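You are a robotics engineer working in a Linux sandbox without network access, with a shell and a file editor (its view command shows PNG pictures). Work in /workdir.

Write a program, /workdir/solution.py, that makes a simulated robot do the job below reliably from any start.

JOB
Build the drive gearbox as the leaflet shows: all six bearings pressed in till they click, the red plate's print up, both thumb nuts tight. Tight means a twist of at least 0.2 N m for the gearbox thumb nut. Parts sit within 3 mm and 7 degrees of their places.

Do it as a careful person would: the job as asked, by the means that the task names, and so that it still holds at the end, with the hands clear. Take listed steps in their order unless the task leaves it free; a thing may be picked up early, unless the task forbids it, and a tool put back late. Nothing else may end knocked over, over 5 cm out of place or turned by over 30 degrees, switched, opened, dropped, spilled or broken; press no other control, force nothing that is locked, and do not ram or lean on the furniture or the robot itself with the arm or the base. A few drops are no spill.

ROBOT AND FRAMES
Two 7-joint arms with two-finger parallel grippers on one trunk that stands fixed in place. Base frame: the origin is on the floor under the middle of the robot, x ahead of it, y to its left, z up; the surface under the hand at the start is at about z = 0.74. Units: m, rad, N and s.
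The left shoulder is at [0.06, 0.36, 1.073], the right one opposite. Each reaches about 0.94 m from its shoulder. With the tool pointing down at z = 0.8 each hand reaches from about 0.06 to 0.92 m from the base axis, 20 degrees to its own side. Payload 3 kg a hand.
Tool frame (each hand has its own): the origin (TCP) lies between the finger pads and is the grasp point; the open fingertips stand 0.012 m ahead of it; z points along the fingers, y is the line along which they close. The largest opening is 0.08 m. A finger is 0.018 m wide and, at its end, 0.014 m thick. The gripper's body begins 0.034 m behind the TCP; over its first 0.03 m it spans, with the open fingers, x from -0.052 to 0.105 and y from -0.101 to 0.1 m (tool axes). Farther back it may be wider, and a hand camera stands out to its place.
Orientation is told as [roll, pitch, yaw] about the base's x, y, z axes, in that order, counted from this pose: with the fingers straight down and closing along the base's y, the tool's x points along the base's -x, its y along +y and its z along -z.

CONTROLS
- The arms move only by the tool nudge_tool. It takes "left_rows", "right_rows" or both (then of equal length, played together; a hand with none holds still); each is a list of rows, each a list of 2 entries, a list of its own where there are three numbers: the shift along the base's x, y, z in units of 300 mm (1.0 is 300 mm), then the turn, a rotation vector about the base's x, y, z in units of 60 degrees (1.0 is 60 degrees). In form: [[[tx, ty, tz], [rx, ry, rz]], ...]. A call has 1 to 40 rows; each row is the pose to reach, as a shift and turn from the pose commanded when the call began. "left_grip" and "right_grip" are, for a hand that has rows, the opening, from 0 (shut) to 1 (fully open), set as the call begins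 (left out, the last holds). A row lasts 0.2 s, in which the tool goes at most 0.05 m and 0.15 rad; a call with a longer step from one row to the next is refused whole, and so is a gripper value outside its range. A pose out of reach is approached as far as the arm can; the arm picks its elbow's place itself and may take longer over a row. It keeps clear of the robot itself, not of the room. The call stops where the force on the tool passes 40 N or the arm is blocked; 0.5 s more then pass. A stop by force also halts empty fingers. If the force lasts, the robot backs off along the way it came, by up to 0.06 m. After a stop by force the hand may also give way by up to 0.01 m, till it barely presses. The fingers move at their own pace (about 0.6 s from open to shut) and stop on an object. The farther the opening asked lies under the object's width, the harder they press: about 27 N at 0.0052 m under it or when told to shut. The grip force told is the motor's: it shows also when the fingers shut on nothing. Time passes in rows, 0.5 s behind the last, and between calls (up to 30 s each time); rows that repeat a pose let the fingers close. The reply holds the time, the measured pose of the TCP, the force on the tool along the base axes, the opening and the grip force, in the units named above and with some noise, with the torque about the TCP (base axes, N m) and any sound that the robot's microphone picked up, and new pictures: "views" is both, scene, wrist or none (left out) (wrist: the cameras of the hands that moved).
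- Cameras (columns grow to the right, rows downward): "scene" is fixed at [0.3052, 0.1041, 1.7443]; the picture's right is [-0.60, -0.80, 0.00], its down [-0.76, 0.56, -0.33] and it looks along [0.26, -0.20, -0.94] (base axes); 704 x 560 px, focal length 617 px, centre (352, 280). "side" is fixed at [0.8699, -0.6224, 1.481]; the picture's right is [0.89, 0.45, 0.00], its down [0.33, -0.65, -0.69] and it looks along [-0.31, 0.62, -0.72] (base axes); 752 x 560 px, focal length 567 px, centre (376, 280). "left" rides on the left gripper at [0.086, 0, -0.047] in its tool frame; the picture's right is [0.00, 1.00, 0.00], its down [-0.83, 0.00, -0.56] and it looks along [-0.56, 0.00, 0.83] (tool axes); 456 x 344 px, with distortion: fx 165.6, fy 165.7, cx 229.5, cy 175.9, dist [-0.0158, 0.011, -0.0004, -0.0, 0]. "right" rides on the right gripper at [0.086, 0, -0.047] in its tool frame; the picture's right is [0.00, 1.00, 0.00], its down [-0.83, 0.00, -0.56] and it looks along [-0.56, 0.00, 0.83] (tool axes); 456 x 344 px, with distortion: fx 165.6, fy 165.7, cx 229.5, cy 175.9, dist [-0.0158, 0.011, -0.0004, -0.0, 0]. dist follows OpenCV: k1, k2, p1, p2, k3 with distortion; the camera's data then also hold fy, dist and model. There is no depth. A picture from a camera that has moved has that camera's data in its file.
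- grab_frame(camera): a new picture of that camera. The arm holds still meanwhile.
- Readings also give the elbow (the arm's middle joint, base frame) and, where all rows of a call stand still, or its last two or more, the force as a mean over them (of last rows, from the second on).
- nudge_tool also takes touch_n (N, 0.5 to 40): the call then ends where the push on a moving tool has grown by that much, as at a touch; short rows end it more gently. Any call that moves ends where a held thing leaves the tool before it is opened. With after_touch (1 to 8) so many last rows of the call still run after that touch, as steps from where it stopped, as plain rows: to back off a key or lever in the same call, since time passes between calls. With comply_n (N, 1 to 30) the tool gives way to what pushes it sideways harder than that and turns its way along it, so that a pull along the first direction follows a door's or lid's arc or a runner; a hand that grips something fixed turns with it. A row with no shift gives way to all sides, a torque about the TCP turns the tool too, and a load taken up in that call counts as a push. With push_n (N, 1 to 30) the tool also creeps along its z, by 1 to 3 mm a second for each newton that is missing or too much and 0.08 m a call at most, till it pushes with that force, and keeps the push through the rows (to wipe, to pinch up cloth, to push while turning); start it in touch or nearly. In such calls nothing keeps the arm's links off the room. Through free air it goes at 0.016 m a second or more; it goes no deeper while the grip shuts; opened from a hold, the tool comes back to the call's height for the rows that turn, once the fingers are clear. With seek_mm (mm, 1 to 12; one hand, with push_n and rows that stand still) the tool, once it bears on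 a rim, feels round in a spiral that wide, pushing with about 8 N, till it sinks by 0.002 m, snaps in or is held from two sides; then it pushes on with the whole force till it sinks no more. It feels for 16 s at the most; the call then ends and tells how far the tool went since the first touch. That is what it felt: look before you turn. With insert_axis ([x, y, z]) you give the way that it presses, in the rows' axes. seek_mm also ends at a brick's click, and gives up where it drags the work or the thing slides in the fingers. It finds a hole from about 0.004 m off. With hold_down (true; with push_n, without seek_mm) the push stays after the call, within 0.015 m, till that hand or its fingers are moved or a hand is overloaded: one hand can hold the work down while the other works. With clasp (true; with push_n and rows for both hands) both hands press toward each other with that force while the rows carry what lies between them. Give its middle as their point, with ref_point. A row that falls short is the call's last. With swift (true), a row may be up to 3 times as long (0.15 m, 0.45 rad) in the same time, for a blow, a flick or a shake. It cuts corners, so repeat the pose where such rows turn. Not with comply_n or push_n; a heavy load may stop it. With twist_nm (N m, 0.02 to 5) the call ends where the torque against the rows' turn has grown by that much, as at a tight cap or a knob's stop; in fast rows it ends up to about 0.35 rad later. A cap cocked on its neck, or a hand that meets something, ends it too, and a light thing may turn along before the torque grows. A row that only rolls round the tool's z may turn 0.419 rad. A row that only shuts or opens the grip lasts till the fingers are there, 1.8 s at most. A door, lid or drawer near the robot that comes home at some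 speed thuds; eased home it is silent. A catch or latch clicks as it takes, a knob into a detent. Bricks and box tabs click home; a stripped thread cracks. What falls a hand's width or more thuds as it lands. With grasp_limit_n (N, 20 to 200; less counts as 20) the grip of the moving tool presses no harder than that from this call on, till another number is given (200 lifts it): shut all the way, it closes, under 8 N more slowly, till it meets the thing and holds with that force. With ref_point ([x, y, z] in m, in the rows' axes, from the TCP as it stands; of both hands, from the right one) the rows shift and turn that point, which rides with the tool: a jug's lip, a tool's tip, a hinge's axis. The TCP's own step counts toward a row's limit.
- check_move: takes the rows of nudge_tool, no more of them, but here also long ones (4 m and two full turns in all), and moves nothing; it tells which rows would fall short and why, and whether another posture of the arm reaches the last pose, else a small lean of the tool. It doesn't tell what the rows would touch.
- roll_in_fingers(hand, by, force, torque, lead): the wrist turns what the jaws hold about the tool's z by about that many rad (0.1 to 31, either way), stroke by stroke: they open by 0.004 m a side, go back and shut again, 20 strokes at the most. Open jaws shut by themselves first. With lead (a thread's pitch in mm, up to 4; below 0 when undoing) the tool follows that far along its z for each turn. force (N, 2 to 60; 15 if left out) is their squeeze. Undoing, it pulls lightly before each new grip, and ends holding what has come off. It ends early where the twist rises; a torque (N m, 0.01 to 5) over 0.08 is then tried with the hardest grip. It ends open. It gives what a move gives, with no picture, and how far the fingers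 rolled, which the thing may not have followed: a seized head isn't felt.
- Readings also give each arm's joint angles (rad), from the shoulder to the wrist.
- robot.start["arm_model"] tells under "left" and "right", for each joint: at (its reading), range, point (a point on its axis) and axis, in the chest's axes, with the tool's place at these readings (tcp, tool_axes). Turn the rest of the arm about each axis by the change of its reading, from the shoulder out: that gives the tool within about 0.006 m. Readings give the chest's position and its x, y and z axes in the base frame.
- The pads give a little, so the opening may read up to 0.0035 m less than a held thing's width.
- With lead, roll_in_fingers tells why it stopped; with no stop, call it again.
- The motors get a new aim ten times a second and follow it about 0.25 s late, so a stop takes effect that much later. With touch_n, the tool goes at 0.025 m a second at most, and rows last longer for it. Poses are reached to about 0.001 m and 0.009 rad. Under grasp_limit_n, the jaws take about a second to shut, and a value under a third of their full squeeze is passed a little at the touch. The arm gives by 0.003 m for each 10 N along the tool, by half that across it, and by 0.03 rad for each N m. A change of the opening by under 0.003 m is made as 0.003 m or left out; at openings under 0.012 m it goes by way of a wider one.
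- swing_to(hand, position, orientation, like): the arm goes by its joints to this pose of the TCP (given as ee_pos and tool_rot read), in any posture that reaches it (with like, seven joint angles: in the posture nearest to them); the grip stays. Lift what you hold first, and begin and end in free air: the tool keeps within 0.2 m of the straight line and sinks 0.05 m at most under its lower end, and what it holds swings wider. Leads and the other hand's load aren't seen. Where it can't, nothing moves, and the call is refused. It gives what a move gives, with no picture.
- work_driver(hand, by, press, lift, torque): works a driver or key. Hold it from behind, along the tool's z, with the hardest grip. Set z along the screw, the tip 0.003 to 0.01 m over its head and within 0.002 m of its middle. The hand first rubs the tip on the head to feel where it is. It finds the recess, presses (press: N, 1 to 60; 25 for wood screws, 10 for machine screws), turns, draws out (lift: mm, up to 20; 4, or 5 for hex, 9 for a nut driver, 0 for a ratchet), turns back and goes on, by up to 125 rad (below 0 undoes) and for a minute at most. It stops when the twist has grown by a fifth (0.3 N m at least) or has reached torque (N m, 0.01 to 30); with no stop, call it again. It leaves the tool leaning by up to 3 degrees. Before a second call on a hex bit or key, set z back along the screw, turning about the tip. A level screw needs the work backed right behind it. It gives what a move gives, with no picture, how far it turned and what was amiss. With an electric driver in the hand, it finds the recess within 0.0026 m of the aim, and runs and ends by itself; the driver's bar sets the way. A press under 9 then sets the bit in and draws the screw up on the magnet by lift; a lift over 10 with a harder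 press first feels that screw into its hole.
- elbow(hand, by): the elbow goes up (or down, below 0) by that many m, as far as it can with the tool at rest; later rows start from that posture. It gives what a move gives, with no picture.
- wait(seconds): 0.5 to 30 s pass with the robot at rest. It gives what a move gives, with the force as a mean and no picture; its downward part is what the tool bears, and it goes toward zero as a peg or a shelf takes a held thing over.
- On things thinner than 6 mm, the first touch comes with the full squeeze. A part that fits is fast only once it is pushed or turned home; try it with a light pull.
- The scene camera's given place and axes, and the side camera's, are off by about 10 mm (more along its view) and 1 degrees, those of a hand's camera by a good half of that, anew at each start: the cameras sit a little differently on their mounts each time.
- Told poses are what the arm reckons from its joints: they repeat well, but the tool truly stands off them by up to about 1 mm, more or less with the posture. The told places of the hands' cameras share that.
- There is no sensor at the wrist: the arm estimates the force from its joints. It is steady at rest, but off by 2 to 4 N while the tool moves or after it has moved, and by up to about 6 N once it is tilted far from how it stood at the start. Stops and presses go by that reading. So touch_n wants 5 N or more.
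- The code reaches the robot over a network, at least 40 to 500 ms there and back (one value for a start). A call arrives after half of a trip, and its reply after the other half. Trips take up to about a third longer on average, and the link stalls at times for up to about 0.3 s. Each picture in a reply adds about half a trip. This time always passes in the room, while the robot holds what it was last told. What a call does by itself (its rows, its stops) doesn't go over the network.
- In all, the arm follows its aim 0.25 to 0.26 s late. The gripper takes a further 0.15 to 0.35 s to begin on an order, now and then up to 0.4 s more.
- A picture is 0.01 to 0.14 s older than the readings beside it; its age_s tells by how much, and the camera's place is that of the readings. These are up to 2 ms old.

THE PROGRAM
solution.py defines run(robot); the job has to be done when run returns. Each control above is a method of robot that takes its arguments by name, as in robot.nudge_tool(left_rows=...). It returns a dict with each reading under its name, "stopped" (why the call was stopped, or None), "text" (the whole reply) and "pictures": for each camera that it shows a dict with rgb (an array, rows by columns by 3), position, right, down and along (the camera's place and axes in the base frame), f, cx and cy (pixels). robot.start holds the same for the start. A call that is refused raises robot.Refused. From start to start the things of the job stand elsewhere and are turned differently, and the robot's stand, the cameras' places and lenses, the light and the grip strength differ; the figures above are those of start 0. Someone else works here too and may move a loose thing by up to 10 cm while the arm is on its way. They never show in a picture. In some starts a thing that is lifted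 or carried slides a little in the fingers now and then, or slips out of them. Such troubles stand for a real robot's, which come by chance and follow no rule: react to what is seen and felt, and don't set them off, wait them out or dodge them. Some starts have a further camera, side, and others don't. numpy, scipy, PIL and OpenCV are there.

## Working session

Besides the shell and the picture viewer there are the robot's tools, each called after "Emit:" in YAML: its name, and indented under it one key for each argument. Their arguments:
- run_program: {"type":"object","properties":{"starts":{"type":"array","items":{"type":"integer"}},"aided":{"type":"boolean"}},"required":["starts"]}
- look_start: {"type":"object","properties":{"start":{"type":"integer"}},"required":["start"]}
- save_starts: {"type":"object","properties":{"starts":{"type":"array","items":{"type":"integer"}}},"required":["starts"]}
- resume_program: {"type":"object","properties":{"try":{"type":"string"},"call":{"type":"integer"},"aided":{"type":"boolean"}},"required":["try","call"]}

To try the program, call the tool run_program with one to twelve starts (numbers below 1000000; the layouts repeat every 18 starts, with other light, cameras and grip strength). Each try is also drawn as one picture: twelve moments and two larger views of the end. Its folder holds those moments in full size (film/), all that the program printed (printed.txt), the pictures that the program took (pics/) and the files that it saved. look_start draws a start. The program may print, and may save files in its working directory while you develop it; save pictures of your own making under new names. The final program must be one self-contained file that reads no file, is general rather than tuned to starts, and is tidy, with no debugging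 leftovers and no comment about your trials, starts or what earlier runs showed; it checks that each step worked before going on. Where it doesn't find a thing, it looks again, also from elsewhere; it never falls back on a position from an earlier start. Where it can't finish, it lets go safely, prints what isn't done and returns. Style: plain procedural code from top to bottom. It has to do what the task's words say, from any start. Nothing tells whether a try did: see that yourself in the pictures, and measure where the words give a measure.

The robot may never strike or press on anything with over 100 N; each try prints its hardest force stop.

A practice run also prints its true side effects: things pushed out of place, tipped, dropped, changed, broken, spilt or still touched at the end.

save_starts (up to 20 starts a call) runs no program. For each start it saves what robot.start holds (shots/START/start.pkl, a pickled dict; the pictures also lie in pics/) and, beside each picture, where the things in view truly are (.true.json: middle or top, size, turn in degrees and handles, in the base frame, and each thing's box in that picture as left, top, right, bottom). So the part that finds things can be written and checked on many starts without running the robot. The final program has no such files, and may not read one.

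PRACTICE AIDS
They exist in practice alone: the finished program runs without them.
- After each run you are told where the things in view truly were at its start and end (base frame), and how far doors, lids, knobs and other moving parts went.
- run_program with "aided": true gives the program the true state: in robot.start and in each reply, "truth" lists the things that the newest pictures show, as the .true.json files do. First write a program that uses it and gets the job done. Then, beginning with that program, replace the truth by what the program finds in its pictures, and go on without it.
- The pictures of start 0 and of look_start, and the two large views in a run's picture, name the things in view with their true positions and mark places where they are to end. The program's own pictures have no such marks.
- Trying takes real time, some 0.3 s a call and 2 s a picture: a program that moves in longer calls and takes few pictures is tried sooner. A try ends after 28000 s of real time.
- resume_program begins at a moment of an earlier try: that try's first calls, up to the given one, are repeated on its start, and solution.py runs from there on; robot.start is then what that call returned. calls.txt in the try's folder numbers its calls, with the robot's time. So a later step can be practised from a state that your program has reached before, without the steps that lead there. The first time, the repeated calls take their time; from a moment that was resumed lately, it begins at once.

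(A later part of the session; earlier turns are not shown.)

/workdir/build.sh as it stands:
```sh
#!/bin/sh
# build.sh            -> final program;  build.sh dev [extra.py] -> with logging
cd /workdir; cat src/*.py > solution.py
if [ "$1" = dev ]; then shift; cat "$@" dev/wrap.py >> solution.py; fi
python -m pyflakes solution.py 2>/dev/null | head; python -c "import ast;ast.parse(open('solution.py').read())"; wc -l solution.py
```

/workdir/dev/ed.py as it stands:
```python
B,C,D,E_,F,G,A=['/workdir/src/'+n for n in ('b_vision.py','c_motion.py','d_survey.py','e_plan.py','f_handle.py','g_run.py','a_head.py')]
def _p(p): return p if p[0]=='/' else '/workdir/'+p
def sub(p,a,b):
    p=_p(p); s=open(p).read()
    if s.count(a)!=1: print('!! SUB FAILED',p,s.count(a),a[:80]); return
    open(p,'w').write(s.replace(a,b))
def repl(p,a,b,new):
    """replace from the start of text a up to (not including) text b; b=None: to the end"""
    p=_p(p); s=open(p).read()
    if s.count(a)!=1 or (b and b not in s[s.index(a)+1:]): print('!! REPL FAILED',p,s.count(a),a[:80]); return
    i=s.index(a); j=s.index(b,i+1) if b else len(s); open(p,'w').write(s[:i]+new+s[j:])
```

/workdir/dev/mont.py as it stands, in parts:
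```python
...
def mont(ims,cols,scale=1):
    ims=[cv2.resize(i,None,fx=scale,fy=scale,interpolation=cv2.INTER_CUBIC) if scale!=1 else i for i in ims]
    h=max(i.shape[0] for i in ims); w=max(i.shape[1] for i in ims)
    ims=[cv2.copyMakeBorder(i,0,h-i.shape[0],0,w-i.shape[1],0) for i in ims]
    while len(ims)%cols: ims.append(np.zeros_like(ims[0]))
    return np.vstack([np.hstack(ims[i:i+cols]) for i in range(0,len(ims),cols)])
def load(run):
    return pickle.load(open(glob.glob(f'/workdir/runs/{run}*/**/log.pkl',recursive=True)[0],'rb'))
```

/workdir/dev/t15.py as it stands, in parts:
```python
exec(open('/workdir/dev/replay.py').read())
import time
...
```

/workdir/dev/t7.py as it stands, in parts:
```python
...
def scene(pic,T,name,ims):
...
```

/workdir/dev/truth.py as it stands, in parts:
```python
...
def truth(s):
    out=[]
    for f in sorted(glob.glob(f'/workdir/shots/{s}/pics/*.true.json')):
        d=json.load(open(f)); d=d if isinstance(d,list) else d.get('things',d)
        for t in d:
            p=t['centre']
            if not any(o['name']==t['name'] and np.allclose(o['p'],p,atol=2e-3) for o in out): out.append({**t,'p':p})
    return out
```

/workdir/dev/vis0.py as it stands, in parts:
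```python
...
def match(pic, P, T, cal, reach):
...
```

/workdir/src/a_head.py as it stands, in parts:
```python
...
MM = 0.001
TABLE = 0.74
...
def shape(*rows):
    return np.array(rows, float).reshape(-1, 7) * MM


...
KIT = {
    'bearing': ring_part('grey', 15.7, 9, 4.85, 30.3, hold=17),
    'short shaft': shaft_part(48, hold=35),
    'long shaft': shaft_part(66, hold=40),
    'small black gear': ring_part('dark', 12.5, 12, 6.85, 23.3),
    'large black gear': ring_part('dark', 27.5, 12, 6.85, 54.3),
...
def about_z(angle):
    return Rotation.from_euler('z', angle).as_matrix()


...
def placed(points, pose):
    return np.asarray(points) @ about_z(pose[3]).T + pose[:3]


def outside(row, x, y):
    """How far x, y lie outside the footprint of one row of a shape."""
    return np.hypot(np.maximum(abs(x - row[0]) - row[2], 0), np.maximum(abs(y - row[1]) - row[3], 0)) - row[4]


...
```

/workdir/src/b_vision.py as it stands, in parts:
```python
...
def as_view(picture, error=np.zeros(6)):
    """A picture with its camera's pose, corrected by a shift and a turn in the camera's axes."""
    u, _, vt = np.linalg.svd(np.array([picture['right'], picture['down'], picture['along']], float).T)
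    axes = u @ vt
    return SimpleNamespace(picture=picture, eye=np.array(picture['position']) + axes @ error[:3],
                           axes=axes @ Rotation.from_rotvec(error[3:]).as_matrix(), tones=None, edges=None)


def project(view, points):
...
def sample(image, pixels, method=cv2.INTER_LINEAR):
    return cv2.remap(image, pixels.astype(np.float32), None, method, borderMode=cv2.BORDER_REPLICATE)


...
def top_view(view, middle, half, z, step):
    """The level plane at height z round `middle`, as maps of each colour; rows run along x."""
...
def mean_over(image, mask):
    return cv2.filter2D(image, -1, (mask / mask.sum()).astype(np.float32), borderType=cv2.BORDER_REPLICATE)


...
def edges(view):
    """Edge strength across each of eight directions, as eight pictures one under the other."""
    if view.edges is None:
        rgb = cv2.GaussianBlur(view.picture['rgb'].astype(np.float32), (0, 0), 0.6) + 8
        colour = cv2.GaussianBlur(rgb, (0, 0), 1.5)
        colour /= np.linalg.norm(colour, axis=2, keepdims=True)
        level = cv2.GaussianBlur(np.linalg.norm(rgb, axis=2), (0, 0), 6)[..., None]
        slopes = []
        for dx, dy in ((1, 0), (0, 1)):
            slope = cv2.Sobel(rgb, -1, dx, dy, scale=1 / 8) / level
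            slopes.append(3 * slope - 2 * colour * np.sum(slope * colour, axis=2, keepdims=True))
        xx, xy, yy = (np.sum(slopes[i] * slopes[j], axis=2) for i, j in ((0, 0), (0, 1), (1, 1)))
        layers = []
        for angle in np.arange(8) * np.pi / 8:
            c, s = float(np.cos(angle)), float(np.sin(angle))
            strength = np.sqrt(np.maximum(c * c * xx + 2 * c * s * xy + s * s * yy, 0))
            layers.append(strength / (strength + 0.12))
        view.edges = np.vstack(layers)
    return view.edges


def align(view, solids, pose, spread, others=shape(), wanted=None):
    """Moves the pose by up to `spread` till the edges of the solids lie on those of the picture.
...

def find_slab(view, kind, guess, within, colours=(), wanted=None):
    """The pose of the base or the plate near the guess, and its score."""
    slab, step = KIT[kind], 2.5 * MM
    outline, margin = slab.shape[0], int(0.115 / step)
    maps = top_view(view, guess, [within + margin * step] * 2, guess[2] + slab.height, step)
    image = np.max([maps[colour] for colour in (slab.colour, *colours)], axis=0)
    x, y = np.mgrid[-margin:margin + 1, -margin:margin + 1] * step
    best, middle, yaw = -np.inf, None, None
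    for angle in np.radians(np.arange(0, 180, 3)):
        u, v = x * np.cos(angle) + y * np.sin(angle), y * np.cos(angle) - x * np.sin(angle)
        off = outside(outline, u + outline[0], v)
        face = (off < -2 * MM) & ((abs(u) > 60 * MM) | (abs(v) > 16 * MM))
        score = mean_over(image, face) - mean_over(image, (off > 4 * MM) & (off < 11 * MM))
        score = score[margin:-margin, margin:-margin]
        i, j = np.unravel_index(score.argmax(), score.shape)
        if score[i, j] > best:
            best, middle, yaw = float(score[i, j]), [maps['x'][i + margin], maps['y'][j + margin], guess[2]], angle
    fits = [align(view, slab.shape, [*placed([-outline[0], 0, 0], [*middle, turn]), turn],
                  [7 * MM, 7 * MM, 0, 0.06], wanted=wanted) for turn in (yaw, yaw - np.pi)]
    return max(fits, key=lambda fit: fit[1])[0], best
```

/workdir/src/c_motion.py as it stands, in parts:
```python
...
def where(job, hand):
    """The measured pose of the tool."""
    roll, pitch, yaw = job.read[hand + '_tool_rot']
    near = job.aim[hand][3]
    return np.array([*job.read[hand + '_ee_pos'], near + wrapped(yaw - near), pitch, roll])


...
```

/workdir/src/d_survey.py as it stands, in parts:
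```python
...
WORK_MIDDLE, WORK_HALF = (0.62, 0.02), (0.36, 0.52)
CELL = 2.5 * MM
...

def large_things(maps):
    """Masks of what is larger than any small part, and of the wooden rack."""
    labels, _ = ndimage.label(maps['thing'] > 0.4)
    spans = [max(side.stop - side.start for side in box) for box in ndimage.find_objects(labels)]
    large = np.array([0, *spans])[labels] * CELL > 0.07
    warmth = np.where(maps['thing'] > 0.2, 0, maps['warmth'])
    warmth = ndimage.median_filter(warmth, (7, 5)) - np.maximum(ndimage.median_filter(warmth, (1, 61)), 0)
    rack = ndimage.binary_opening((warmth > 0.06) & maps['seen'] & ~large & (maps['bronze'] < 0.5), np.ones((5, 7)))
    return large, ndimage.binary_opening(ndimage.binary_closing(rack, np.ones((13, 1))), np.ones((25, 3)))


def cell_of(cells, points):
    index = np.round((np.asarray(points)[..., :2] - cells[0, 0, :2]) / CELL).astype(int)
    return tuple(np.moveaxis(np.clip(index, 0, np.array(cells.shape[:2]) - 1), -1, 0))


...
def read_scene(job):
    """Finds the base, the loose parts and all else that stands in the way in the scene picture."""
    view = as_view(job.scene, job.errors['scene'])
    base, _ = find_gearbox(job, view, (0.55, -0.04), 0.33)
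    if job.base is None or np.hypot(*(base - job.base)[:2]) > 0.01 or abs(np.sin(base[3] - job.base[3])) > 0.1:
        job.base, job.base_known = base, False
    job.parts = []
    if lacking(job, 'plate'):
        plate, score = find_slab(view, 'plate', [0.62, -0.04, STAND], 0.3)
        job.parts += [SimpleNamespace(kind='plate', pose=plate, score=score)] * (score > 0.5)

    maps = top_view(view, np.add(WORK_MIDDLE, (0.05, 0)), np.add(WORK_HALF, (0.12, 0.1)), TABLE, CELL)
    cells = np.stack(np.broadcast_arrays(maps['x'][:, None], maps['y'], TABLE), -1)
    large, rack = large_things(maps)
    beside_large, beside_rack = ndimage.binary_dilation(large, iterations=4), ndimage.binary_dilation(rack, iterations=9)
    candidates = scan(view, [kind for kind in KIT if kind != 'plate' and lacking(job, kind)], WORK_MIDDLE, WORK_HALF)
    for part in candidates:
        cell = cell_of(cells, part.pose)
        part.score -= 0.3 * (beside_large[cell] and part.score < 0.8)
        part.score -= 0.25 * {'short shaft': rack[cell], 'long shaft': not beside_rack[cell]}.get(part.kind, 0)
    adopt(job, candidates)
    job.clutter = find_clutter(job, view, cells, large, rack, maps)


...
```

View /workdir/v/a.png

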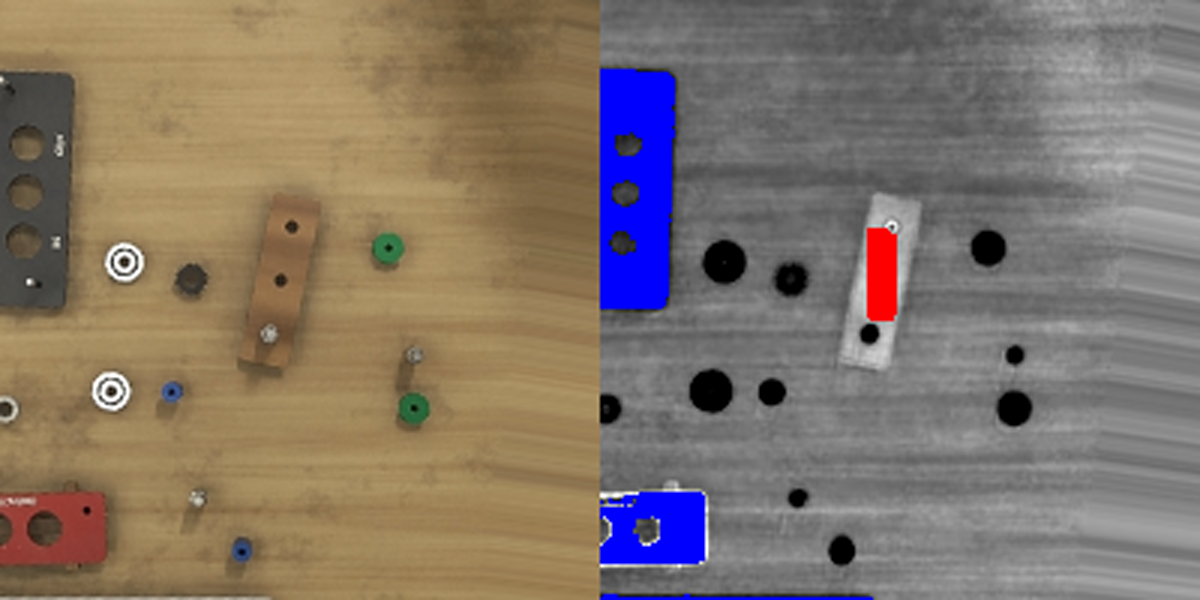

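```bash
cd /workdir; python - <<'E'
exec(open('/workdir/dev/ed.py').read())
repl(B,'def find_slab(',None,'''def match_outline(image, step, outline, holes=False, margin=0):
    """The cell and the angle at which an outline best covers a map's high values, and its score."""
    reach = int((np.hypot(*outline[2:4]) + outline[4] + 11 * MM) / step) + 1
    x, y = np.mgrid[-reach:reach + 1, -reach:reach + 1] * step
    matches = []
    for angle in np.radians(np.arange(0, 180, 3)):
        u, v = x * np.cos(angle) + y * np.sin(angle), y * np.cos(angle) - x * np.sin(angle)
        off = outside(outline, u + outline[0], v)
        face = (off < -2 * MM) & ~(holes & (abs(u) < 60 * MM) & (abs(v) < 16 * MM))
        score = mean_over(image, face) - mean_over(image, (off > 4 * MM) & (off < 11 * MM))
        score = score[margin:len(score) - margin, margin:score.shape[1] - margin]
        matches.append((np.add(np.unravel_index(score.argmax(), score.shape), margin), angle, float(score.max())))
    return max(matches, key=lambda match: match[2])


def find_slab(view, kind, guess, within, colours=(), wanted=None):
    """The pose of the base or the plate near the guess, and its score."""
    slab, step = KIT[kind], 2.5 * MM
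    outline, margin = slab.shape[0], int(0.115 / step)
    maps = top_view(view, guess, [within + margin * step] * 2, guess[2] + slab.height, step)
    image = np.max([maps[colour] for colour in (slab.colour, *colours)], axis=0)
    (i, j), yaw, score = match_outline(image, step, outline, True, margin)
    middle = [maps['x'][i], maps['y'][j], guess[2]]
    fits = [align(view, slab.shape, [*placed([-outline[0], 0, 0], [*middle, turn]), turn],
                  [7 * MM, 7 * MM, 0, 0.06], wanted=wanted) for turn in (yaw, yaw - np.pi)]
    return max(fits, key=lambda fit: fit[1])[0], score
''')
repl(D,'def large_things','def cell_of','''def large_things(maps, cells):
    """Masks of what is larger than any small part, and of the wooden rack."""
    labels, _ = ndimage.label(maps['thing'] > 0.4)
    spans = [max(side.stop - side.start for side in box) for box in ndimage.find_objects(labels)]
    large = np.array([0, *spans])[labels] * CELL > 0.07
    wood = maps['seen'] & (maps['thing'] < 0.2) & ~ndimage.binary_dilation(large, iterations=3)
    warmth = np.where(wood, maps['warmth'], 0)
    warmth = np.clip(warmth - ndimage.median_filter(warmth, (1, 61)), 0, 0.1)
    outline = shape([0, 0, 70, 17, 2, 0, 29])[0]
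    (i, j), angle, _ = match_outline(warmth, CELL, outline)
    x, y, _ = np.moveaxis((cells - cells[i, j]) @ about_z(angle), -1, 0)
    return large, outside(outline, x, y) < 2 * MM


''')
sub(D,"large_things(maps)\n    beside_large, beside_rack = ndimage.binary_dilation(large, iterations=4), ndimage.binary_dilation(rack, iterations=9)","large_things(maps, cells)\n    beside_large = ndimage.binary_dilation(large, iterations=4)")
sub(D,"not beside_rack[cell]","not rack[cell]")
E
cat > dev/t16.py <<'E'
exec(open('/workdir/dev/replay.py').read())
import json
ims=[]
for s in sorted(map(int,os.listdir('/workdir/shots'))):
    st=pickle.load(open(f'/workdir/shots/{s}/start.pkl','rb')); v=as_view(st['pictures']['scene'])
    tr=json.load(open(glob.glob(f'/workdir/shots/{s}/pics/*scene.true.json')[0])); tr=tr if isinstance(tr,list) else tr['things']
    maps = top_view(v, np.add(WORK_MIDDLE, (0.05, 0)), np.add(WORK_HALF, (0.12, 0.1)), TABLE, CELL)
    cells = np.stack(np.broadcast_arrays(maps['x'][:, None], maps['y'], TABLE), -1)
    large,rack=large_things(maps,cells); c=cells[rack].mean(0)
    im=sample(v.picture['rgb'],project(v,cells))[...,::-1].copy(); im[rack^ndimage.binary_erosion(rack)]=(255,0,0)
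    i,j=cell_of(cells,c); im=cv2.copyMakeBorder(im,45,45,45,45,0)[i:i+90,j:j+90].copy(); im=cv2.resize(im,None,fx=1.5,fy=1.5); cv2.putText(im,str(s),(2,10),0,.4,(255,255,255)); ims.append(im)
cv2.imwrite('/workdir/v/a.png',mont(ims,9,1))
E
python dev/t16.py
```

```text
<string>:254: RuntimeWarning: invalid value encountered in divide
```

View /workdir/v/a.png

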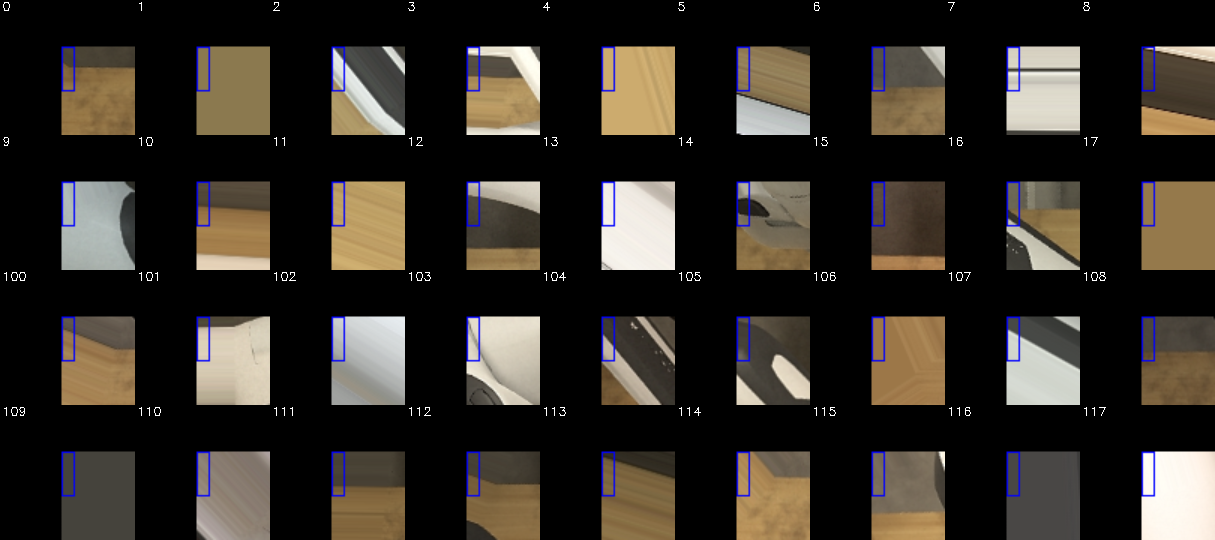

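```bash
cd /workdir; sed -i 's/shape(\[0, 0, 70, 17, 2, 0, 29\])/shape([0, 0, 68, 15, 4, 0, 29])/' src/d_survey.py; python dev/t16.py
```

```text
(no output)
```

View /workdir/v/a.png

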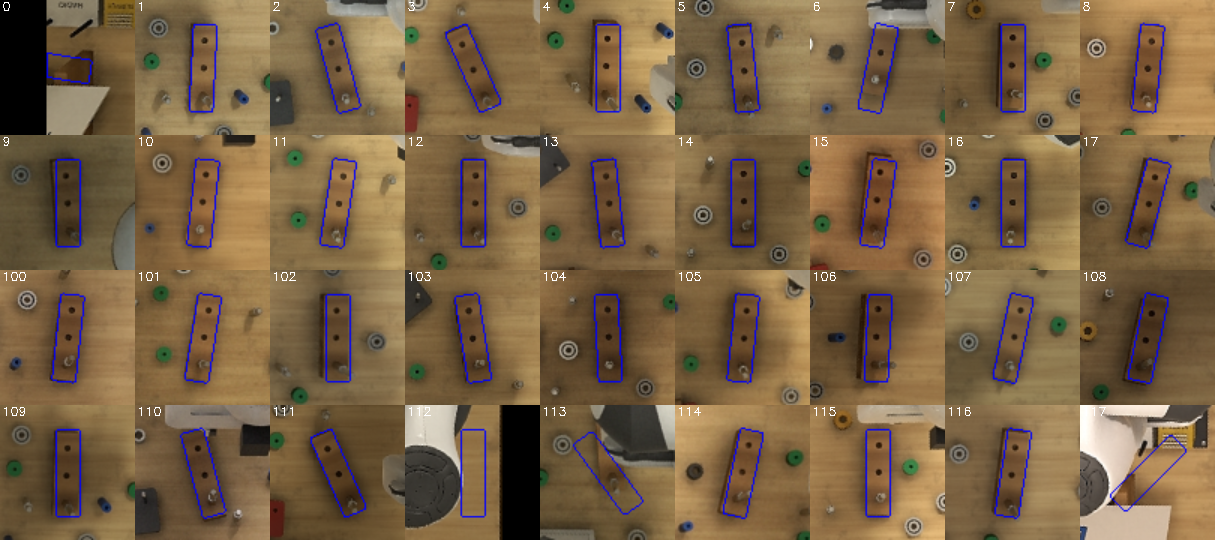

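```bash
cd /workdir; python - <<'E'
exec(open('/workdir/dev/ed.py').read())
sub(D,"def large_things(maps, cells):","def large_things(view, maps, cells):")
sub(D,"large_things(maps, cells)\n    beside","large_things(view, maps, cells)\n    beside")
sub(D,'''    (i, j), angle, _ = match_outline(warmth, CELL, outline)
    x, y, _ = np.moveaxis((cells - cells[i, j]) @ about_z(angle), -1, 0)
    return large, outside(outline, x, y) < 2 * MM
''','''    (i, j), angle, score = match_outline(warmth, CELL, outline)
    middle = cells[i, j] + (view.eye - cells[i, j]) * 0.02 / (view.eye[2] - TABLE)
    x, y, _ = np.moveaxis((cells - middle) @ about_z(angle), -1, 0)
    return large, (outside(outline, x, y) < 2 * MM) & (score > 0.03)
''')
E
sed -i 's/large_things(maps,cells); c=cells\[rack\].mean(0)/large_things(v,maps,cells); print(s,rack.any(),end="; "); continue/; s/^cv2.imwrite.*//' dev/t16.py; python dev/t16.py; echo; ./build.sh dev dev/x2.py
```

```text
0 True; 1 True; 2 True; 3 True; 4 True; 5 True; 6 True; 7 True; 8 True; 9 True; 10 True; 11 True; 12 True; 13 True; 14 True; 15 True; 16 True; 17 True; 100 True; 101 True; 102 True; 103 True; 104 True; 105 True; 106 True; 107 True; 108 True; 109 True; 110 True; 111 True; 112 False; 113 True; 114 True; 115 True; 116 True; 117 False; 
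1386 solution.py
```

Emit:
run_program:
  starts: [200,201,202,203,204,205,206,207,208,209,210,211]
  aided: true

```text
start 200: the program ran to its end; ended at 707 s after 298 calls; force stops 0; side effects: none; picture: runs/019_start200/film.png
truly, at the start (base frame, m): gearbox base middle [0.652, 0.049, 0.771], turned -84.0 degrees; front plate middle [0.815, 0.023, 0.757], turned -89.0 degrees; short gear shaft middle [0.655, 0.274, 0.764], turned -49.0 degrees; short gear shaft middle [0.736, 0.021, 0.764], turned 105.0 degrees; long gear shaft middle [0.631, 0.233, 0.78], turned -75.0 degrees; small black gear middle [0.789, -0.213, 0.746], turned -123.0 degrees; large black gear middle [0.458, 0.014, 0.746], turned 143.0 degrees; small bronze gear middle [0.544, -0.238, 0.746], turned -158.0 degrees; large bronze gear middle [0.706, -0.25, 0.746], turned 99.0 degrees; white spacer middle [0.521, 0.113, 0.747], turned -109.0 degrees; white spacer middle [0.823, -0.259, 0.747], turned 166.0 degrees; blue standoff middle [0.543, -0.081, 0.755], turned 85.0 degrees; blue standoff middle [0.584, 0.333, 0.755], turned 34.0 degrees; gearbox bearing middle [0.656, 0.365, 0.745], turned -118.0 degrees; gearbox bearing middle [0.72, 0.274, 0.745], turned -84.0 degrees; gearbox bearing middle [0.737, -0.146, 0.745], turned 168.0 degrees
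truly, at the end (base frame, m): gearbox base middle [0.652, 0.049, 0.771], turned -84.0 degrees; front plate middle [0.815, 0.023, 0.757], turned -89.0 degrees; short gear shaft middle [0.655, 0.274, 0.764], turned -49.0 degrees; short gear shaft middle [0.736, 0.021, 0.764], turned 105.0 degrees; long gear shaft middle [0.631, 0.233, 0.78], turned -75.0 degrees; small black gear middle [0.789, -0.213, 0.746], turned -123.0 degrees; large black gear middle [0.458, 0.014, 0.746], turned 143.0 degrees; small bronze gear middle [0.544, -0.238, 0.746], turned -158.0 degrees; large bronze gear middle [0.706, -0.25, 0.746], turned 99.0 degrees; white spacer middle [0.521, 0.113, 0.747], turned -109.0 degrees; white spacer middle [0.823, -0.259, 0.747], turned 166.0 degrees; blue standoff middle [0.543, -0.081, 0.755], turned 85.0 degrees; blue standoff middle [0.584, 0.333, 0.755], turned 34.0 degrees; gearbox bearing middle [0.656, 0.365, 0.745], turned -118.0 degrees; gearbox bearing middle [0.72, 0.274, 0.745], turned -84.0 degrees; gearbox bearing middle [0.56, 0.0, 0.745], turned -149.0 degrees
105 Step 1: the bearing does not slide home at IN.
152 Step 1: the bearing is not between the fingers.
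192 Step 1: the bearing does not slide home at IN.
248 Step 1: the bearing does not slide home at IN.
304 Step 1: the bearing does not slide home at IN.
360 Step 1: the bearing does not slide home at IN.
416 Step 1: the bearing does not slide home at IN.
471 Step 1: the bearing does not slide home at IN.
525 Step 1: the bearing does not slide home at IN.
578 Step 1: the bearing does not slide home at IN.
633 Step 1: the bearing does not slide home at IN.
685 Step 1: the bearing does not slide home at IN.
707 Not done: bearing at IN.
707 Not done: bearing at MID.
707 Not done: bearing at OUT.
707 Not done: short shaft at IN.
707 Not done: short shaft at MID.
707 Not done: long shaft at OUT.
707 Not done: small black gear at IN.
707 Not done: large black gear at MID.
707 Not done: spacer at OUT.
707 Not done: spacer at IN.
707 Not done: small bronze gear at MID.
707 Not done: large bronze gear at OUT.
707 Not done: standoff at IN stud.
707 Not done: standoff at OUT stud.
707 Not done: plate at MID.
707 Not done: bearing at IN.
707 Not done: bearing at MID.
707 Not done: bearing at OUT.
707 Not done: nut at IN stud.
707 Not done: nut at OUT stud.

start 201: the program ran to its end; ended at 960 s after 631 calls; force stops 1, the hardest at 40 N; side effects: none; picture: runs/019_start201/film.png
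truly, at the start (base frame, m): gearbox base middle [0.59, -0.085, 0.771], turned -90.0 degrees; front plate middle [0.755, -0.04, 0.757], turned -94.0 degrees; short gear shaft middle [0.59, 0.122, 0.764], turned -134.0 degrees; short gear shaft middle [0.672, -0.05, 0.764], turned 160.0 degrees; long gear shaft middle [0.73, 0.162, 0.78], turned -66.0 degrees; small black gear middle [0.721, -0.295, 0.746], turned -5.0 degrees; large black gear middle [0.531, -0.295, 0.746], turned -68.0 degrees; small bronze gear middle [0.621, -0.245, 0.746], turned 12.0 degrees; large bronze gear middle [0.649, -0.324, 0.746], turned 134.0 degrees; white spacer middle [0.673, -0.241, 0.747], turned -142.0 degrees; white spacer middle [0.686, -0.113, 0.747], turned 61.0 degrees; blue standoff middle [0.418, -0.078, 0.755], turned 73.0 degrees; blue standoff middle [0.515, 0.193, 0.755], turned 18.0 degrees; gearbox bearing middle [0.461, 0.066, 0.745], turned -145.0 degrees; gearbox bearing middle [0.462, -0.13, 0.745], turned -44.0 degrees; gearbox bearing middle [0.446, 0.149, 0.745], turned 152.0 degrees
truly, at the end (base frame, m): gearbox base middle [0.59, -0.085, 0.771], turned -90.0 degrees; front plate middle [0.755, -0.04, 0.757], turned -94.0 degrees; short gear shaft middle [0.59, 0.122, 0.764], turned -134.0 degrees; short gear shaft middle [0.672, -0.05, 0.764], turned 160.0 degrees; long gear shaft middle [0.73, 0.162, 0.78], turned -66.0 degrees; small black gear middle [0.721, -0.295, 0.746], turned -5.0 degrees; large black gear middle [0.531, -0.295, 0.746], turned -68.0 degrees; small bronze gear middle [0.621, -0.245, 0.746], turned 12.0 degrees; large bronze gear middle [0.649, -0.324, 0.746], turned 134.0 degrees; white spacer middle [0.673, -0.241,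 0.747], turned -142.0 degrees; white spacer middle [0.686, -0.113, 0.747], turned 61.0 degrees; blue standoff middle [0.418, -0.078, 0.755], turned 73.0 degrees; blue standoff middle [0.515, 0.193, 0.755], turned 18.0 degrees; gearbox bearing middle [0.588, -0.041, 0.761], turned -49.0 degrees; gearbox bearing middle [0.48, 0.061, 0.745], turned 56.0 degrees; gearbox bearing middle [0.59, -0.042, 0.752], turned 116.0 degrees
120 Step 1: stopped in row 4 (left hand): the held thing left the tool; the commanded pose is now the measured one.
151 Step 1: the bearing is not between the fingers.
242 Step 1: stopped in row 4 (right hand): the held thing left the tool; the commanded pose is now the measured one.
409 Step 1: the bearing does not go on at IN.
569 Step 1: the bearing does not go on at IN.
623 Step 1: stopped in row 1 (right hand): the force on the tool passed its limit at 40 N (the readings are from after the stop); the commanded pose is now the measured one.
773 Step 1: the bearing does not go on at IN.
940 Step 1: the bearing does not go on at IN.
960 Not done: bearing at IN.
960 Not done: bearing at MID.
960 Not done: bearing at OUT.
960 Not done: short shaft at IN.
960 Not done: short shaft at MID.
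960 Not done: long shaft at OUT.
960 Not done: small black gear at IN.
960 Not done: large black gear at MID.
960 Not done: spacer at OUT.
960 Not done: spacer at IN.
960 Not done: small bronze gear at MID.
960 Not done: large bronze gear at OUT.
960 Not done: standoff at IN stud.
960 Not done: standoff at OUT stud.
960 Not done: plate at MID.
960 Not done: bearing at IN.
960 Not done: bearing at MID.
960 Not done: bearing at OUT.
960 Not done: nut at IN stud.
960 Not done: nut at OUT stud.

start 202: the program ran to its end; ended at 363 s after 111 calls; force stops 0; side effects: none; picture: runs/019_start202/film.png
truly, at the start (base frame, m): gearbox base middle [0.45, 0.088, 0.771], turned -9.0 degrees; front plate middle [0.751, 0.09, 0.757], turned -99.0 degrees; short gear shaft middle [0.585, 0.112, 0.764], turned -115.0 degrees; short gear shaft middle [0.63, 0.191, 0.764], turned -133.0 degrees; long gear shaft middle [0.65, 0.246, 0.78], turned -92.0 degrees; small black gear middle [0.462, 0.207, 0.746], turned -173.0 degrees; large black gear middle [0.575, -0.137, 0.746], turned 6.0 degrees; small bronze gear middle [0.587, -0.223, 0.746], turned -160.0 degrees; large bronze gear middle [0.701, -0.163, 0.746], turned 96.0 degrees; white spacer middle [0.727, -0.097, 0.747], turned -130.0 degrees; white spacer middle [0.672, -0.078, 0.747], turned 109.0 degrees; blue standoff middle [0.547, 0.345, 0.755], turned -118.0 degrees; blue standoff middle [0.667, 0.309, 0.755], turned 169.0 degrees; gearbox bearing middle [0.384, 0.246, 0.745], turned 179.0 degrees; gearbox bearing middle [0.62, -0.054, 0.745], turned 96.0 degrees; gearbox bearing middle [0.521, -0.044, 0.745], turned -60.0 degrees
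truly, at the end (base frame, m): gearbox base middle [0.45, 0.088, 0.771], turned -9.0 degrees; front plate middle [0.751, 0.09, 0.757], turned -99.0 degrees; short gear shaft middle [0.585, 0.112, 0.764], turned -115.0 degrees; short gear shaft middle [0.63, 0.191, 0.764], turned -133.0 degrees; long gear shaft middle [0.65, 0.246, 0.78], turned -92.0 degrees; small black gear middle [0.462, 0.207, 0.746], turned -173.0 degrees; large black gear middle [0.575, -0.137, 0.746], turned 6.0 degrees; small bronze gear middle [0.587, -0.223, 0.746], turned -160.0 degrees; large bronze gear middle [0.701, -0.163, 0.746], turned 96.0 degrees; white spacer middle [0.727, -0.097, 0.747], turned -130.0 degrees; white spacer middle [0.672, -0.078, 0.747], turned 109.0 degrees; blue standoff middle [0.547, 0.345, 0.755], turned -118.0 degrees; blue standoff middle [0.667, 0.309, 0.755], turned 169.0 degrees; gearbox bearing middle [0.299, 0.289, 0.745], turned 177.0 degrees; gearbox bearing middle [0.42, -0.021, 0.745], turned 1.0 degrees; gearbox bearing middle [0.521, -0.044, 0.745], turned -60.0 degrees
128 Step 1: the bearing does not slide home at IN.
184 Step 1: the bearing is not between the fingers.
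206 Step 1: the arm fell short.
225 Step 1: the arm fell short.
244 Step 1: the arm fell short.
263 Step 1: the arm fell short.
283 Step 1: the arm fell short.
302 Step 1: the arm fell short.
320 Step 1: the arm fell short.
339 Step 1: the arm fell short.
359 Step 1: the arm fell short.
363 Not done: bearing at IN.
363 Not done: bearing at MID.
363 Not done: bearing at OUT.
363 Not done: short shaft at IN.
363 Not done: short shaft at MID.
363 Not done: long shaft at OUT.
363 Not done: small black gear at IN.
363 Not done: large black gear at MID.
363 Not done: spacer at OUT.
363 Not done: spacer at IN.
363 Not done: small bronze gear at MID.
363 Not done: large bronze gear at OUT.
363 Not done: standoff at IN stud.
363 Not done: standoff at OUT stud.
363 Not done: plate at MID.
363 Not done: bearing at IN.
363 Not done: bearing at MID.
363 Not done: bearing at OUT.
363 Not done: nut at IN stud.
363 Not done: nut at OUT stud.

start 203: the program ran to its end; ended at 655 s after 274 calls; force stops 0; side effects: none; picture: runs/019_start203/film.png
truly, at the start (base frame, m): gearbox base middle [0.59, 0.065, 0.771], turned -90.0 degrees; front plate middle [0.747, 0.047, 0.757], turned -102.0 degrees; short gear shaft middle [0.635, 0.352, 0.764], turned -127.0 degrees; short gear shaft middle [0.434, 0.277, 0.764], turned -112.0 degrees; long gear shaft middle [0.744, 0.304, 0.78], turned -86.0 degrees; small black gear middle [0.796, -0.134, 0.746], turned 1.0 degrees; large black gear middle [0.382, -0.098, 0.746], turned -75.0 degrees; small bronze gear middle [0.762, -0.2, 0.746], turned 82.0 degrees; large bronze gear middle [0.635, -0.111, 0.746], turned 114.0 degrees; white spacer middle [0.525, -0.045, 0.747], turned 81.0 degrees; white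 spacer middle [0.49, -0.235, 0.747], turned -82.0 degrees; blue standoff middle [0.53, 0.121, 0.755], turned -131.0 degrees; blue standoff middle [0.526, 0.196, 0.755], turned -129.0 degrees; gearbox bearing middle [0.85, 0.346, 0.745], turned 6.0 degrees; gearbox bearing middle [0.468, -0.108, 0.745], turned -22.0 degrees; gearbox bearing middle [0.599, 0.239, 0.745], turned 32.0 degrees
truly, at the end (base frame, m): gearbox base middle [0.588, 0.065, 0.771], turned -89.0 degrees; front plate middle [0.747, 0.047, 0.757], turned -102.0 degrees; short gear shaft middle [0.635, 0.352, 0.764], turned -127.0 degrees; short gear shaft middle [0.434, 0.277, 0.764], turned -112.0 degrees; long gear shaft middle [0.744, 0.304, 0.78], turned -86.0 degrees; small black gear middle [0.796, -0.134, 0.746], turned 1.0 degrees; large black gear middle [0.382, -0.098, 0.746], turned -75.0 degrees; small bronze gear middle [0.762, -0.2, 0.746], turned 82.0 degrees; large bronze gear middle [0.635, -0.111, 0.746], turned 114.0 degrees; white spacer middle [0.525, -0.045, 0.747], turned 81.0 degrees; white spacer middle [0.49, -0.235, 0.747], turned -82.0 degrees; blue standoff middle [0.53, 0.121, 0.755], turned -131.0 degrees; blue standoff middle [0.526, 0.196, 0.755], turned -129.0 degrees; gearbox bearing middle [0.85, 0.346, 0.745], turned 6.0 degrees; gearbox bearing middle [0.459, 0.002, 0.745], turned -46.0 degrees; gearbox bearing middle [0.599, 0.239, 0.745], turned 32.0 degrees
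119 Step 1: the bearing does not slide home at IN.
175 Step 1: the bearing does not slide home at IN.
232 Step 1: the bearing does not slide home at IN.
291 Step 1: the bearing does not slide home at IN.
349 Step 1: the bearing does not slide home at IN.
406 Step 1: the bearing does not slide home at IN.
461 Step 1: the bearing does not slide home at IN.
517 Step 1: the bearing does not slide home at IN.
574 Step 1: the bearing does not slide home at IN.
633 Step 1: the bearing does not slide home at IN.
654 Not done: bearing at IN.
654 Not done: bearing at MID.
654 Not done: bearing at OUT.
654 Not done: short shaft at IN.
654 Not done: short shaft at MID.
654 Not done: long shaft at OUT.
654 Not done: small black gear at IN.
654 Not done: large black gear at MID.
654 Not done: spacer at OUT.
654 Not done: spacer at IN.
654 Not done: small bronze gear at MID.
654 Not done: large bronze gear at OUT.
654 Not done: standoff at IN stud.
654 Not done: standoff at OUT stud.
654 Not done: plate at MID.
654 Not done: bearing at IN.
654 Not done: bearing at MID.
654 Not done: bearing at OUT.
654 Not done: nut at IN stud.
654 Not done: nut at OUT stud.

start 204: the program ran to its end; ended at 1172 s after 787 calls; force stops 0; side effects: none; picture: runs/019_start204/film.png
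truly, at the start (base frame, m): gearbox base middle [0.499, -0.078, 0.771], turned 178.0 degrees; front plate middle [0.779, -0.105, 0.757], turned -89.0 degrees; short gear shaft middle [0.751, 0.066, 0.764], turned 160.0 degrees; short gear shaft middle [0.636, 0.24, 0.764], turned 63.0 degrees; long gear shaft middle [0.618, 0.123, 0.78], turned -102.0 degrees; small black gear middle [0.573, 0.059, 0.746], turned -42.0 degrees; large black gear middle [0.559, -0.347, 0.746], turned -26.0 degrees; small bronze gear middle [0.579, -0.178, 0.746], turned -52.0 degrees; large bronze gear middle [0.767, -0.343, 0.746], turned -4.0 degrees; white spacer middle [0.712, -0.178, 0.747], turned -83.0 degrees; white spacer middle [0.68, -0.095, 0.747], turned 112.0 degrees; blue standoff middle [0.796, 0.101, 0.755], turned -76.0 degrees; blue standoff middle [0.666, 0.043, 0.755], turned -89.0 degrees; gearbox bearing middle [0.644, -0.176, 0.745], turned -167.0 degrees; gearbox bearing middle [0.666, -0.008, 0.745], turned 78.0 degrees; gearbox bearing middle [0.386, -0.256, 0.745], turned 9.0 degrees
truly, at the end (base frame, m): gearbox base middle [0.499, -0.078, 0.771], turned 178.0 degrees; front plate middle [0.779, -0.105, 0.757], turned -89.0 degrees; short gear shaft middle [0.751, 0.066, 0.764], turned 160.0 degrees; short gear shaft middle [0.636, 0.24, 0.764], turned 63.0 degrees; long gear shaft middle [0.618, 0.123, 0.78], turned -102.0 degrees; small black gear middle [0.573, 0.059, 0.746], turned -42.0 degrees; large black gear middle [0.559, -0.347, 0.746], turned -26.0 degrees; small bronze gear middle [0.579, -0.178, 0.746], turned -52.0 degrees; large bronze gear middle [0.767, -0.343, 0.746], turned -4.0 degrees; white spacer middle [0.712, -0.178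, 0.747], turned -83.0 degrees; white spacer middle [0.68, -0.095, 0.747], turned 112.0 degrees; blue standoff middle [0.796, 0.101, 0.755], turned -76.0 degrees; blue standoff middle [0.666, 0.043, 0.755], turned -89.0 degrees; gearbox bearing middle [0.499, -0.18, 0.745], turned -113.0 degrees; gearbox bearing middle [0.666, -0.008, 0.745], turned 78.0 degrees; gearbox bearing middle [0.53, -0.109, 0.759], turned 22.0 degrees
122 Step 1: the bearing does not slide home at IN.
175 Step 1: stopped in row 8 (left hand): the held thing left the tool; the commanded pose is now the measured one.
318 Step 1: the bearing does not go on at IN.
508 Step 1: the bearing does not go on at IN.
668 Step 1: the bearing does not go on at IN.
827 Step 1: the bearing does not go on at IN.
991 Step 1: the bearing does not go on at IN.
1151 Step 1: the bearing does not go on at IN.
1171 Not done: bearing at IN.
1171 Not done: bearing at MID.
1171 Not done: bearing at OUT.
1171 Not done: short shaft at IN.
1171 Not done: short shaft at MID.
1171 Not done: long shaft at OUT.
1171 Not done: small black gear at IN.
1171 Not done: large black gear at MID.
1171 Not done: spacer at OUT.
1171 Not done: spacer at IN.
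1171 Not done: small bronze gear at MID.
1171 Not done: large bronze gear at OUT.
1171 Not done: standoff at IN stud.
1171 Not done: standoff at OUT stud.
1171 Not done: plate at MID.
1171 Not done: bearing at IN.
1171 Not done: bearing at MID.
1171 Not done: bearing at OUT.
1171 Not done: nut at IN stud.
1171 Not done: nut at OUT stud.

start 205: the program ran to its end; ended at 648 s after 236 calls; force stops 0; side effects: none; picture: runs/019_start205/film.png
truly, at the start (base frame, m): gearbox base middle [0.546, 0.052, 0.771], turned -11.0 degrees; front plate middle [0.776, 0.005, 0.757], turned -84.0 degrees; short gear shaft middle [0.778, 0.148, 0.764], turned 37.0 degrees; short gear shaft middle [0.682, 0.156, 0.764], turned -160.0 degrees; long gear shaft middle [0.665, 0.236, 0.78], turned -92.0 degrees; small black gear middle [0.673, -0.249, 0.746], turned 102.0 degrees; large black gear middle [0.603, -0.13, 0.746], turned -143.0 degrees; small bronze gear middle [0.529, 0.181, 0.746], turned -2.0 degrees; large bronze gear middle [0.566, -0.241, 0.746], turned -151.0 degrees; white spacer middle [0.803, -0.193, 0.747], turned -83.0 degrees; white spacer middle [0.503, -0.068, 0.747], turned 152.0 degrees; blue standoff middle [0.407, 0.132, 0.755], turned 8.0 degrees; blue standoff middle [0.821, 0.313, 0.755], turned -101.0 degrees; gearbox bearing middle [0.671, 0.349, 0.745], turned -95.0 degrees; gearbox bearing middle [0.67, -0.041, 0.745], turned -89.0 degrees; gearbox bearing middle [0.711, 0.296, 0.745], turned 80.0 degrees
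truly, at the end (base frame, m): gearbox base middle [0.546, 0.052, 0.771], turned -11.0 degrees; front plate middle [0.776, 0.005, 0.757], turned -84.0 degrees; short gear shaft middle [0.778, 0.148, 0.764], turned 37.0 degrees; short gear shaft middle [0.682, 0.156, 0.764], turned -160.0 degrees; long gear shaft middle [0.665, 0.236, 0.78], turned -92.0 degrees; small black gear middle [0.673, -0.249, 0.746], turned 102.0 degrees; large black gear middle [0.603, -0.13, 0.746], turned -143.0 degrees; small bronze gear middle [0.529, 0.181, 0.746], turned -2.0 degrees; large bronze gear middle [0.566, -0.241, 0.746], turned -151.0 degrees; white spacer middle [0.803, -0.193, 0.747], turned -83.0 degrees; white spacer middle [0.503, -0.068, 0.747], turned 152.0 degrees; blue standoff middle [0.407, 0.132, 0.755], turned 8.0 degrees; blue standoff middle [0.821, 0.313, 0.755], turned -101.0 degrees; gearbox bearing middle [0.671, 0.349, 0.745], turned -95.0 degrees; gearbox bearing middle [0.67, -0.041, 0.745], turned -89.0 degrees; gearbox bearing middle [0.711, 0.296, 0.745], turned 80.0 degrees
126 Step 1: the bearing does not slide home at IN.
192 Step 1: the bearing does not slide home at IN.
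203 Step 1: stopped in row 8 (right hand): the held thing left the tool; the commanded pose is now the measured one.
249 Step 1: the bearing does not slide home at IN.
314 Step 1: the bearing does not slide home at IN.
381 Step 1: the bearing does not slide home at IN.
446 Step 1: the bearing does not slide home at IN.
496 Step 1: stopped in row 11 (right hand): the held thing left the tool; the commanded pose is now the measured one.
530 Step 1: stopped in row 6 (right hand): the held thing left the tool; the commanded pose is now the measured one.
575 Step 1: the bearing does not slide home at IN.
638 Step 1: the bearing does not slide home at IN.
642 Step 1: stopped in row 17 (right hand): the held thing left the tool; the commanded pose is now the measured one.
647 Not done: bearing at IN.
647 Not done: bearing at MID.
647 Not done: bearing at OUT.
647 Not done: short shaft at IN.
647 Not done: short shaft at MID.
647 Not done: long shaft at OUT.
647 Not done: small black gear at IN.
647 Not done: large black gear at MID.
647 Not done: spacer at OUT.
647 Not done: spacer at IN.
647 Not done: small bronze gear at MID.
647 Not done: large bronze gear at OUT.
647 Not done: standoff at IN stud.
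647 Not done: standoff at OUT stud.
647 Not done: plate at MID.
647 Not done: bearing at IN.
647 Not done: bearing at MID.
647 Not done: bearing at OUT.
647 Not done: nut at IN stud.
647 Not done: nut at OUT stud.

start 206: the program ran to its end; ended at 714 s after 274 calls; force stops 0; side effects: none; picture: runs/019_start206/film.png
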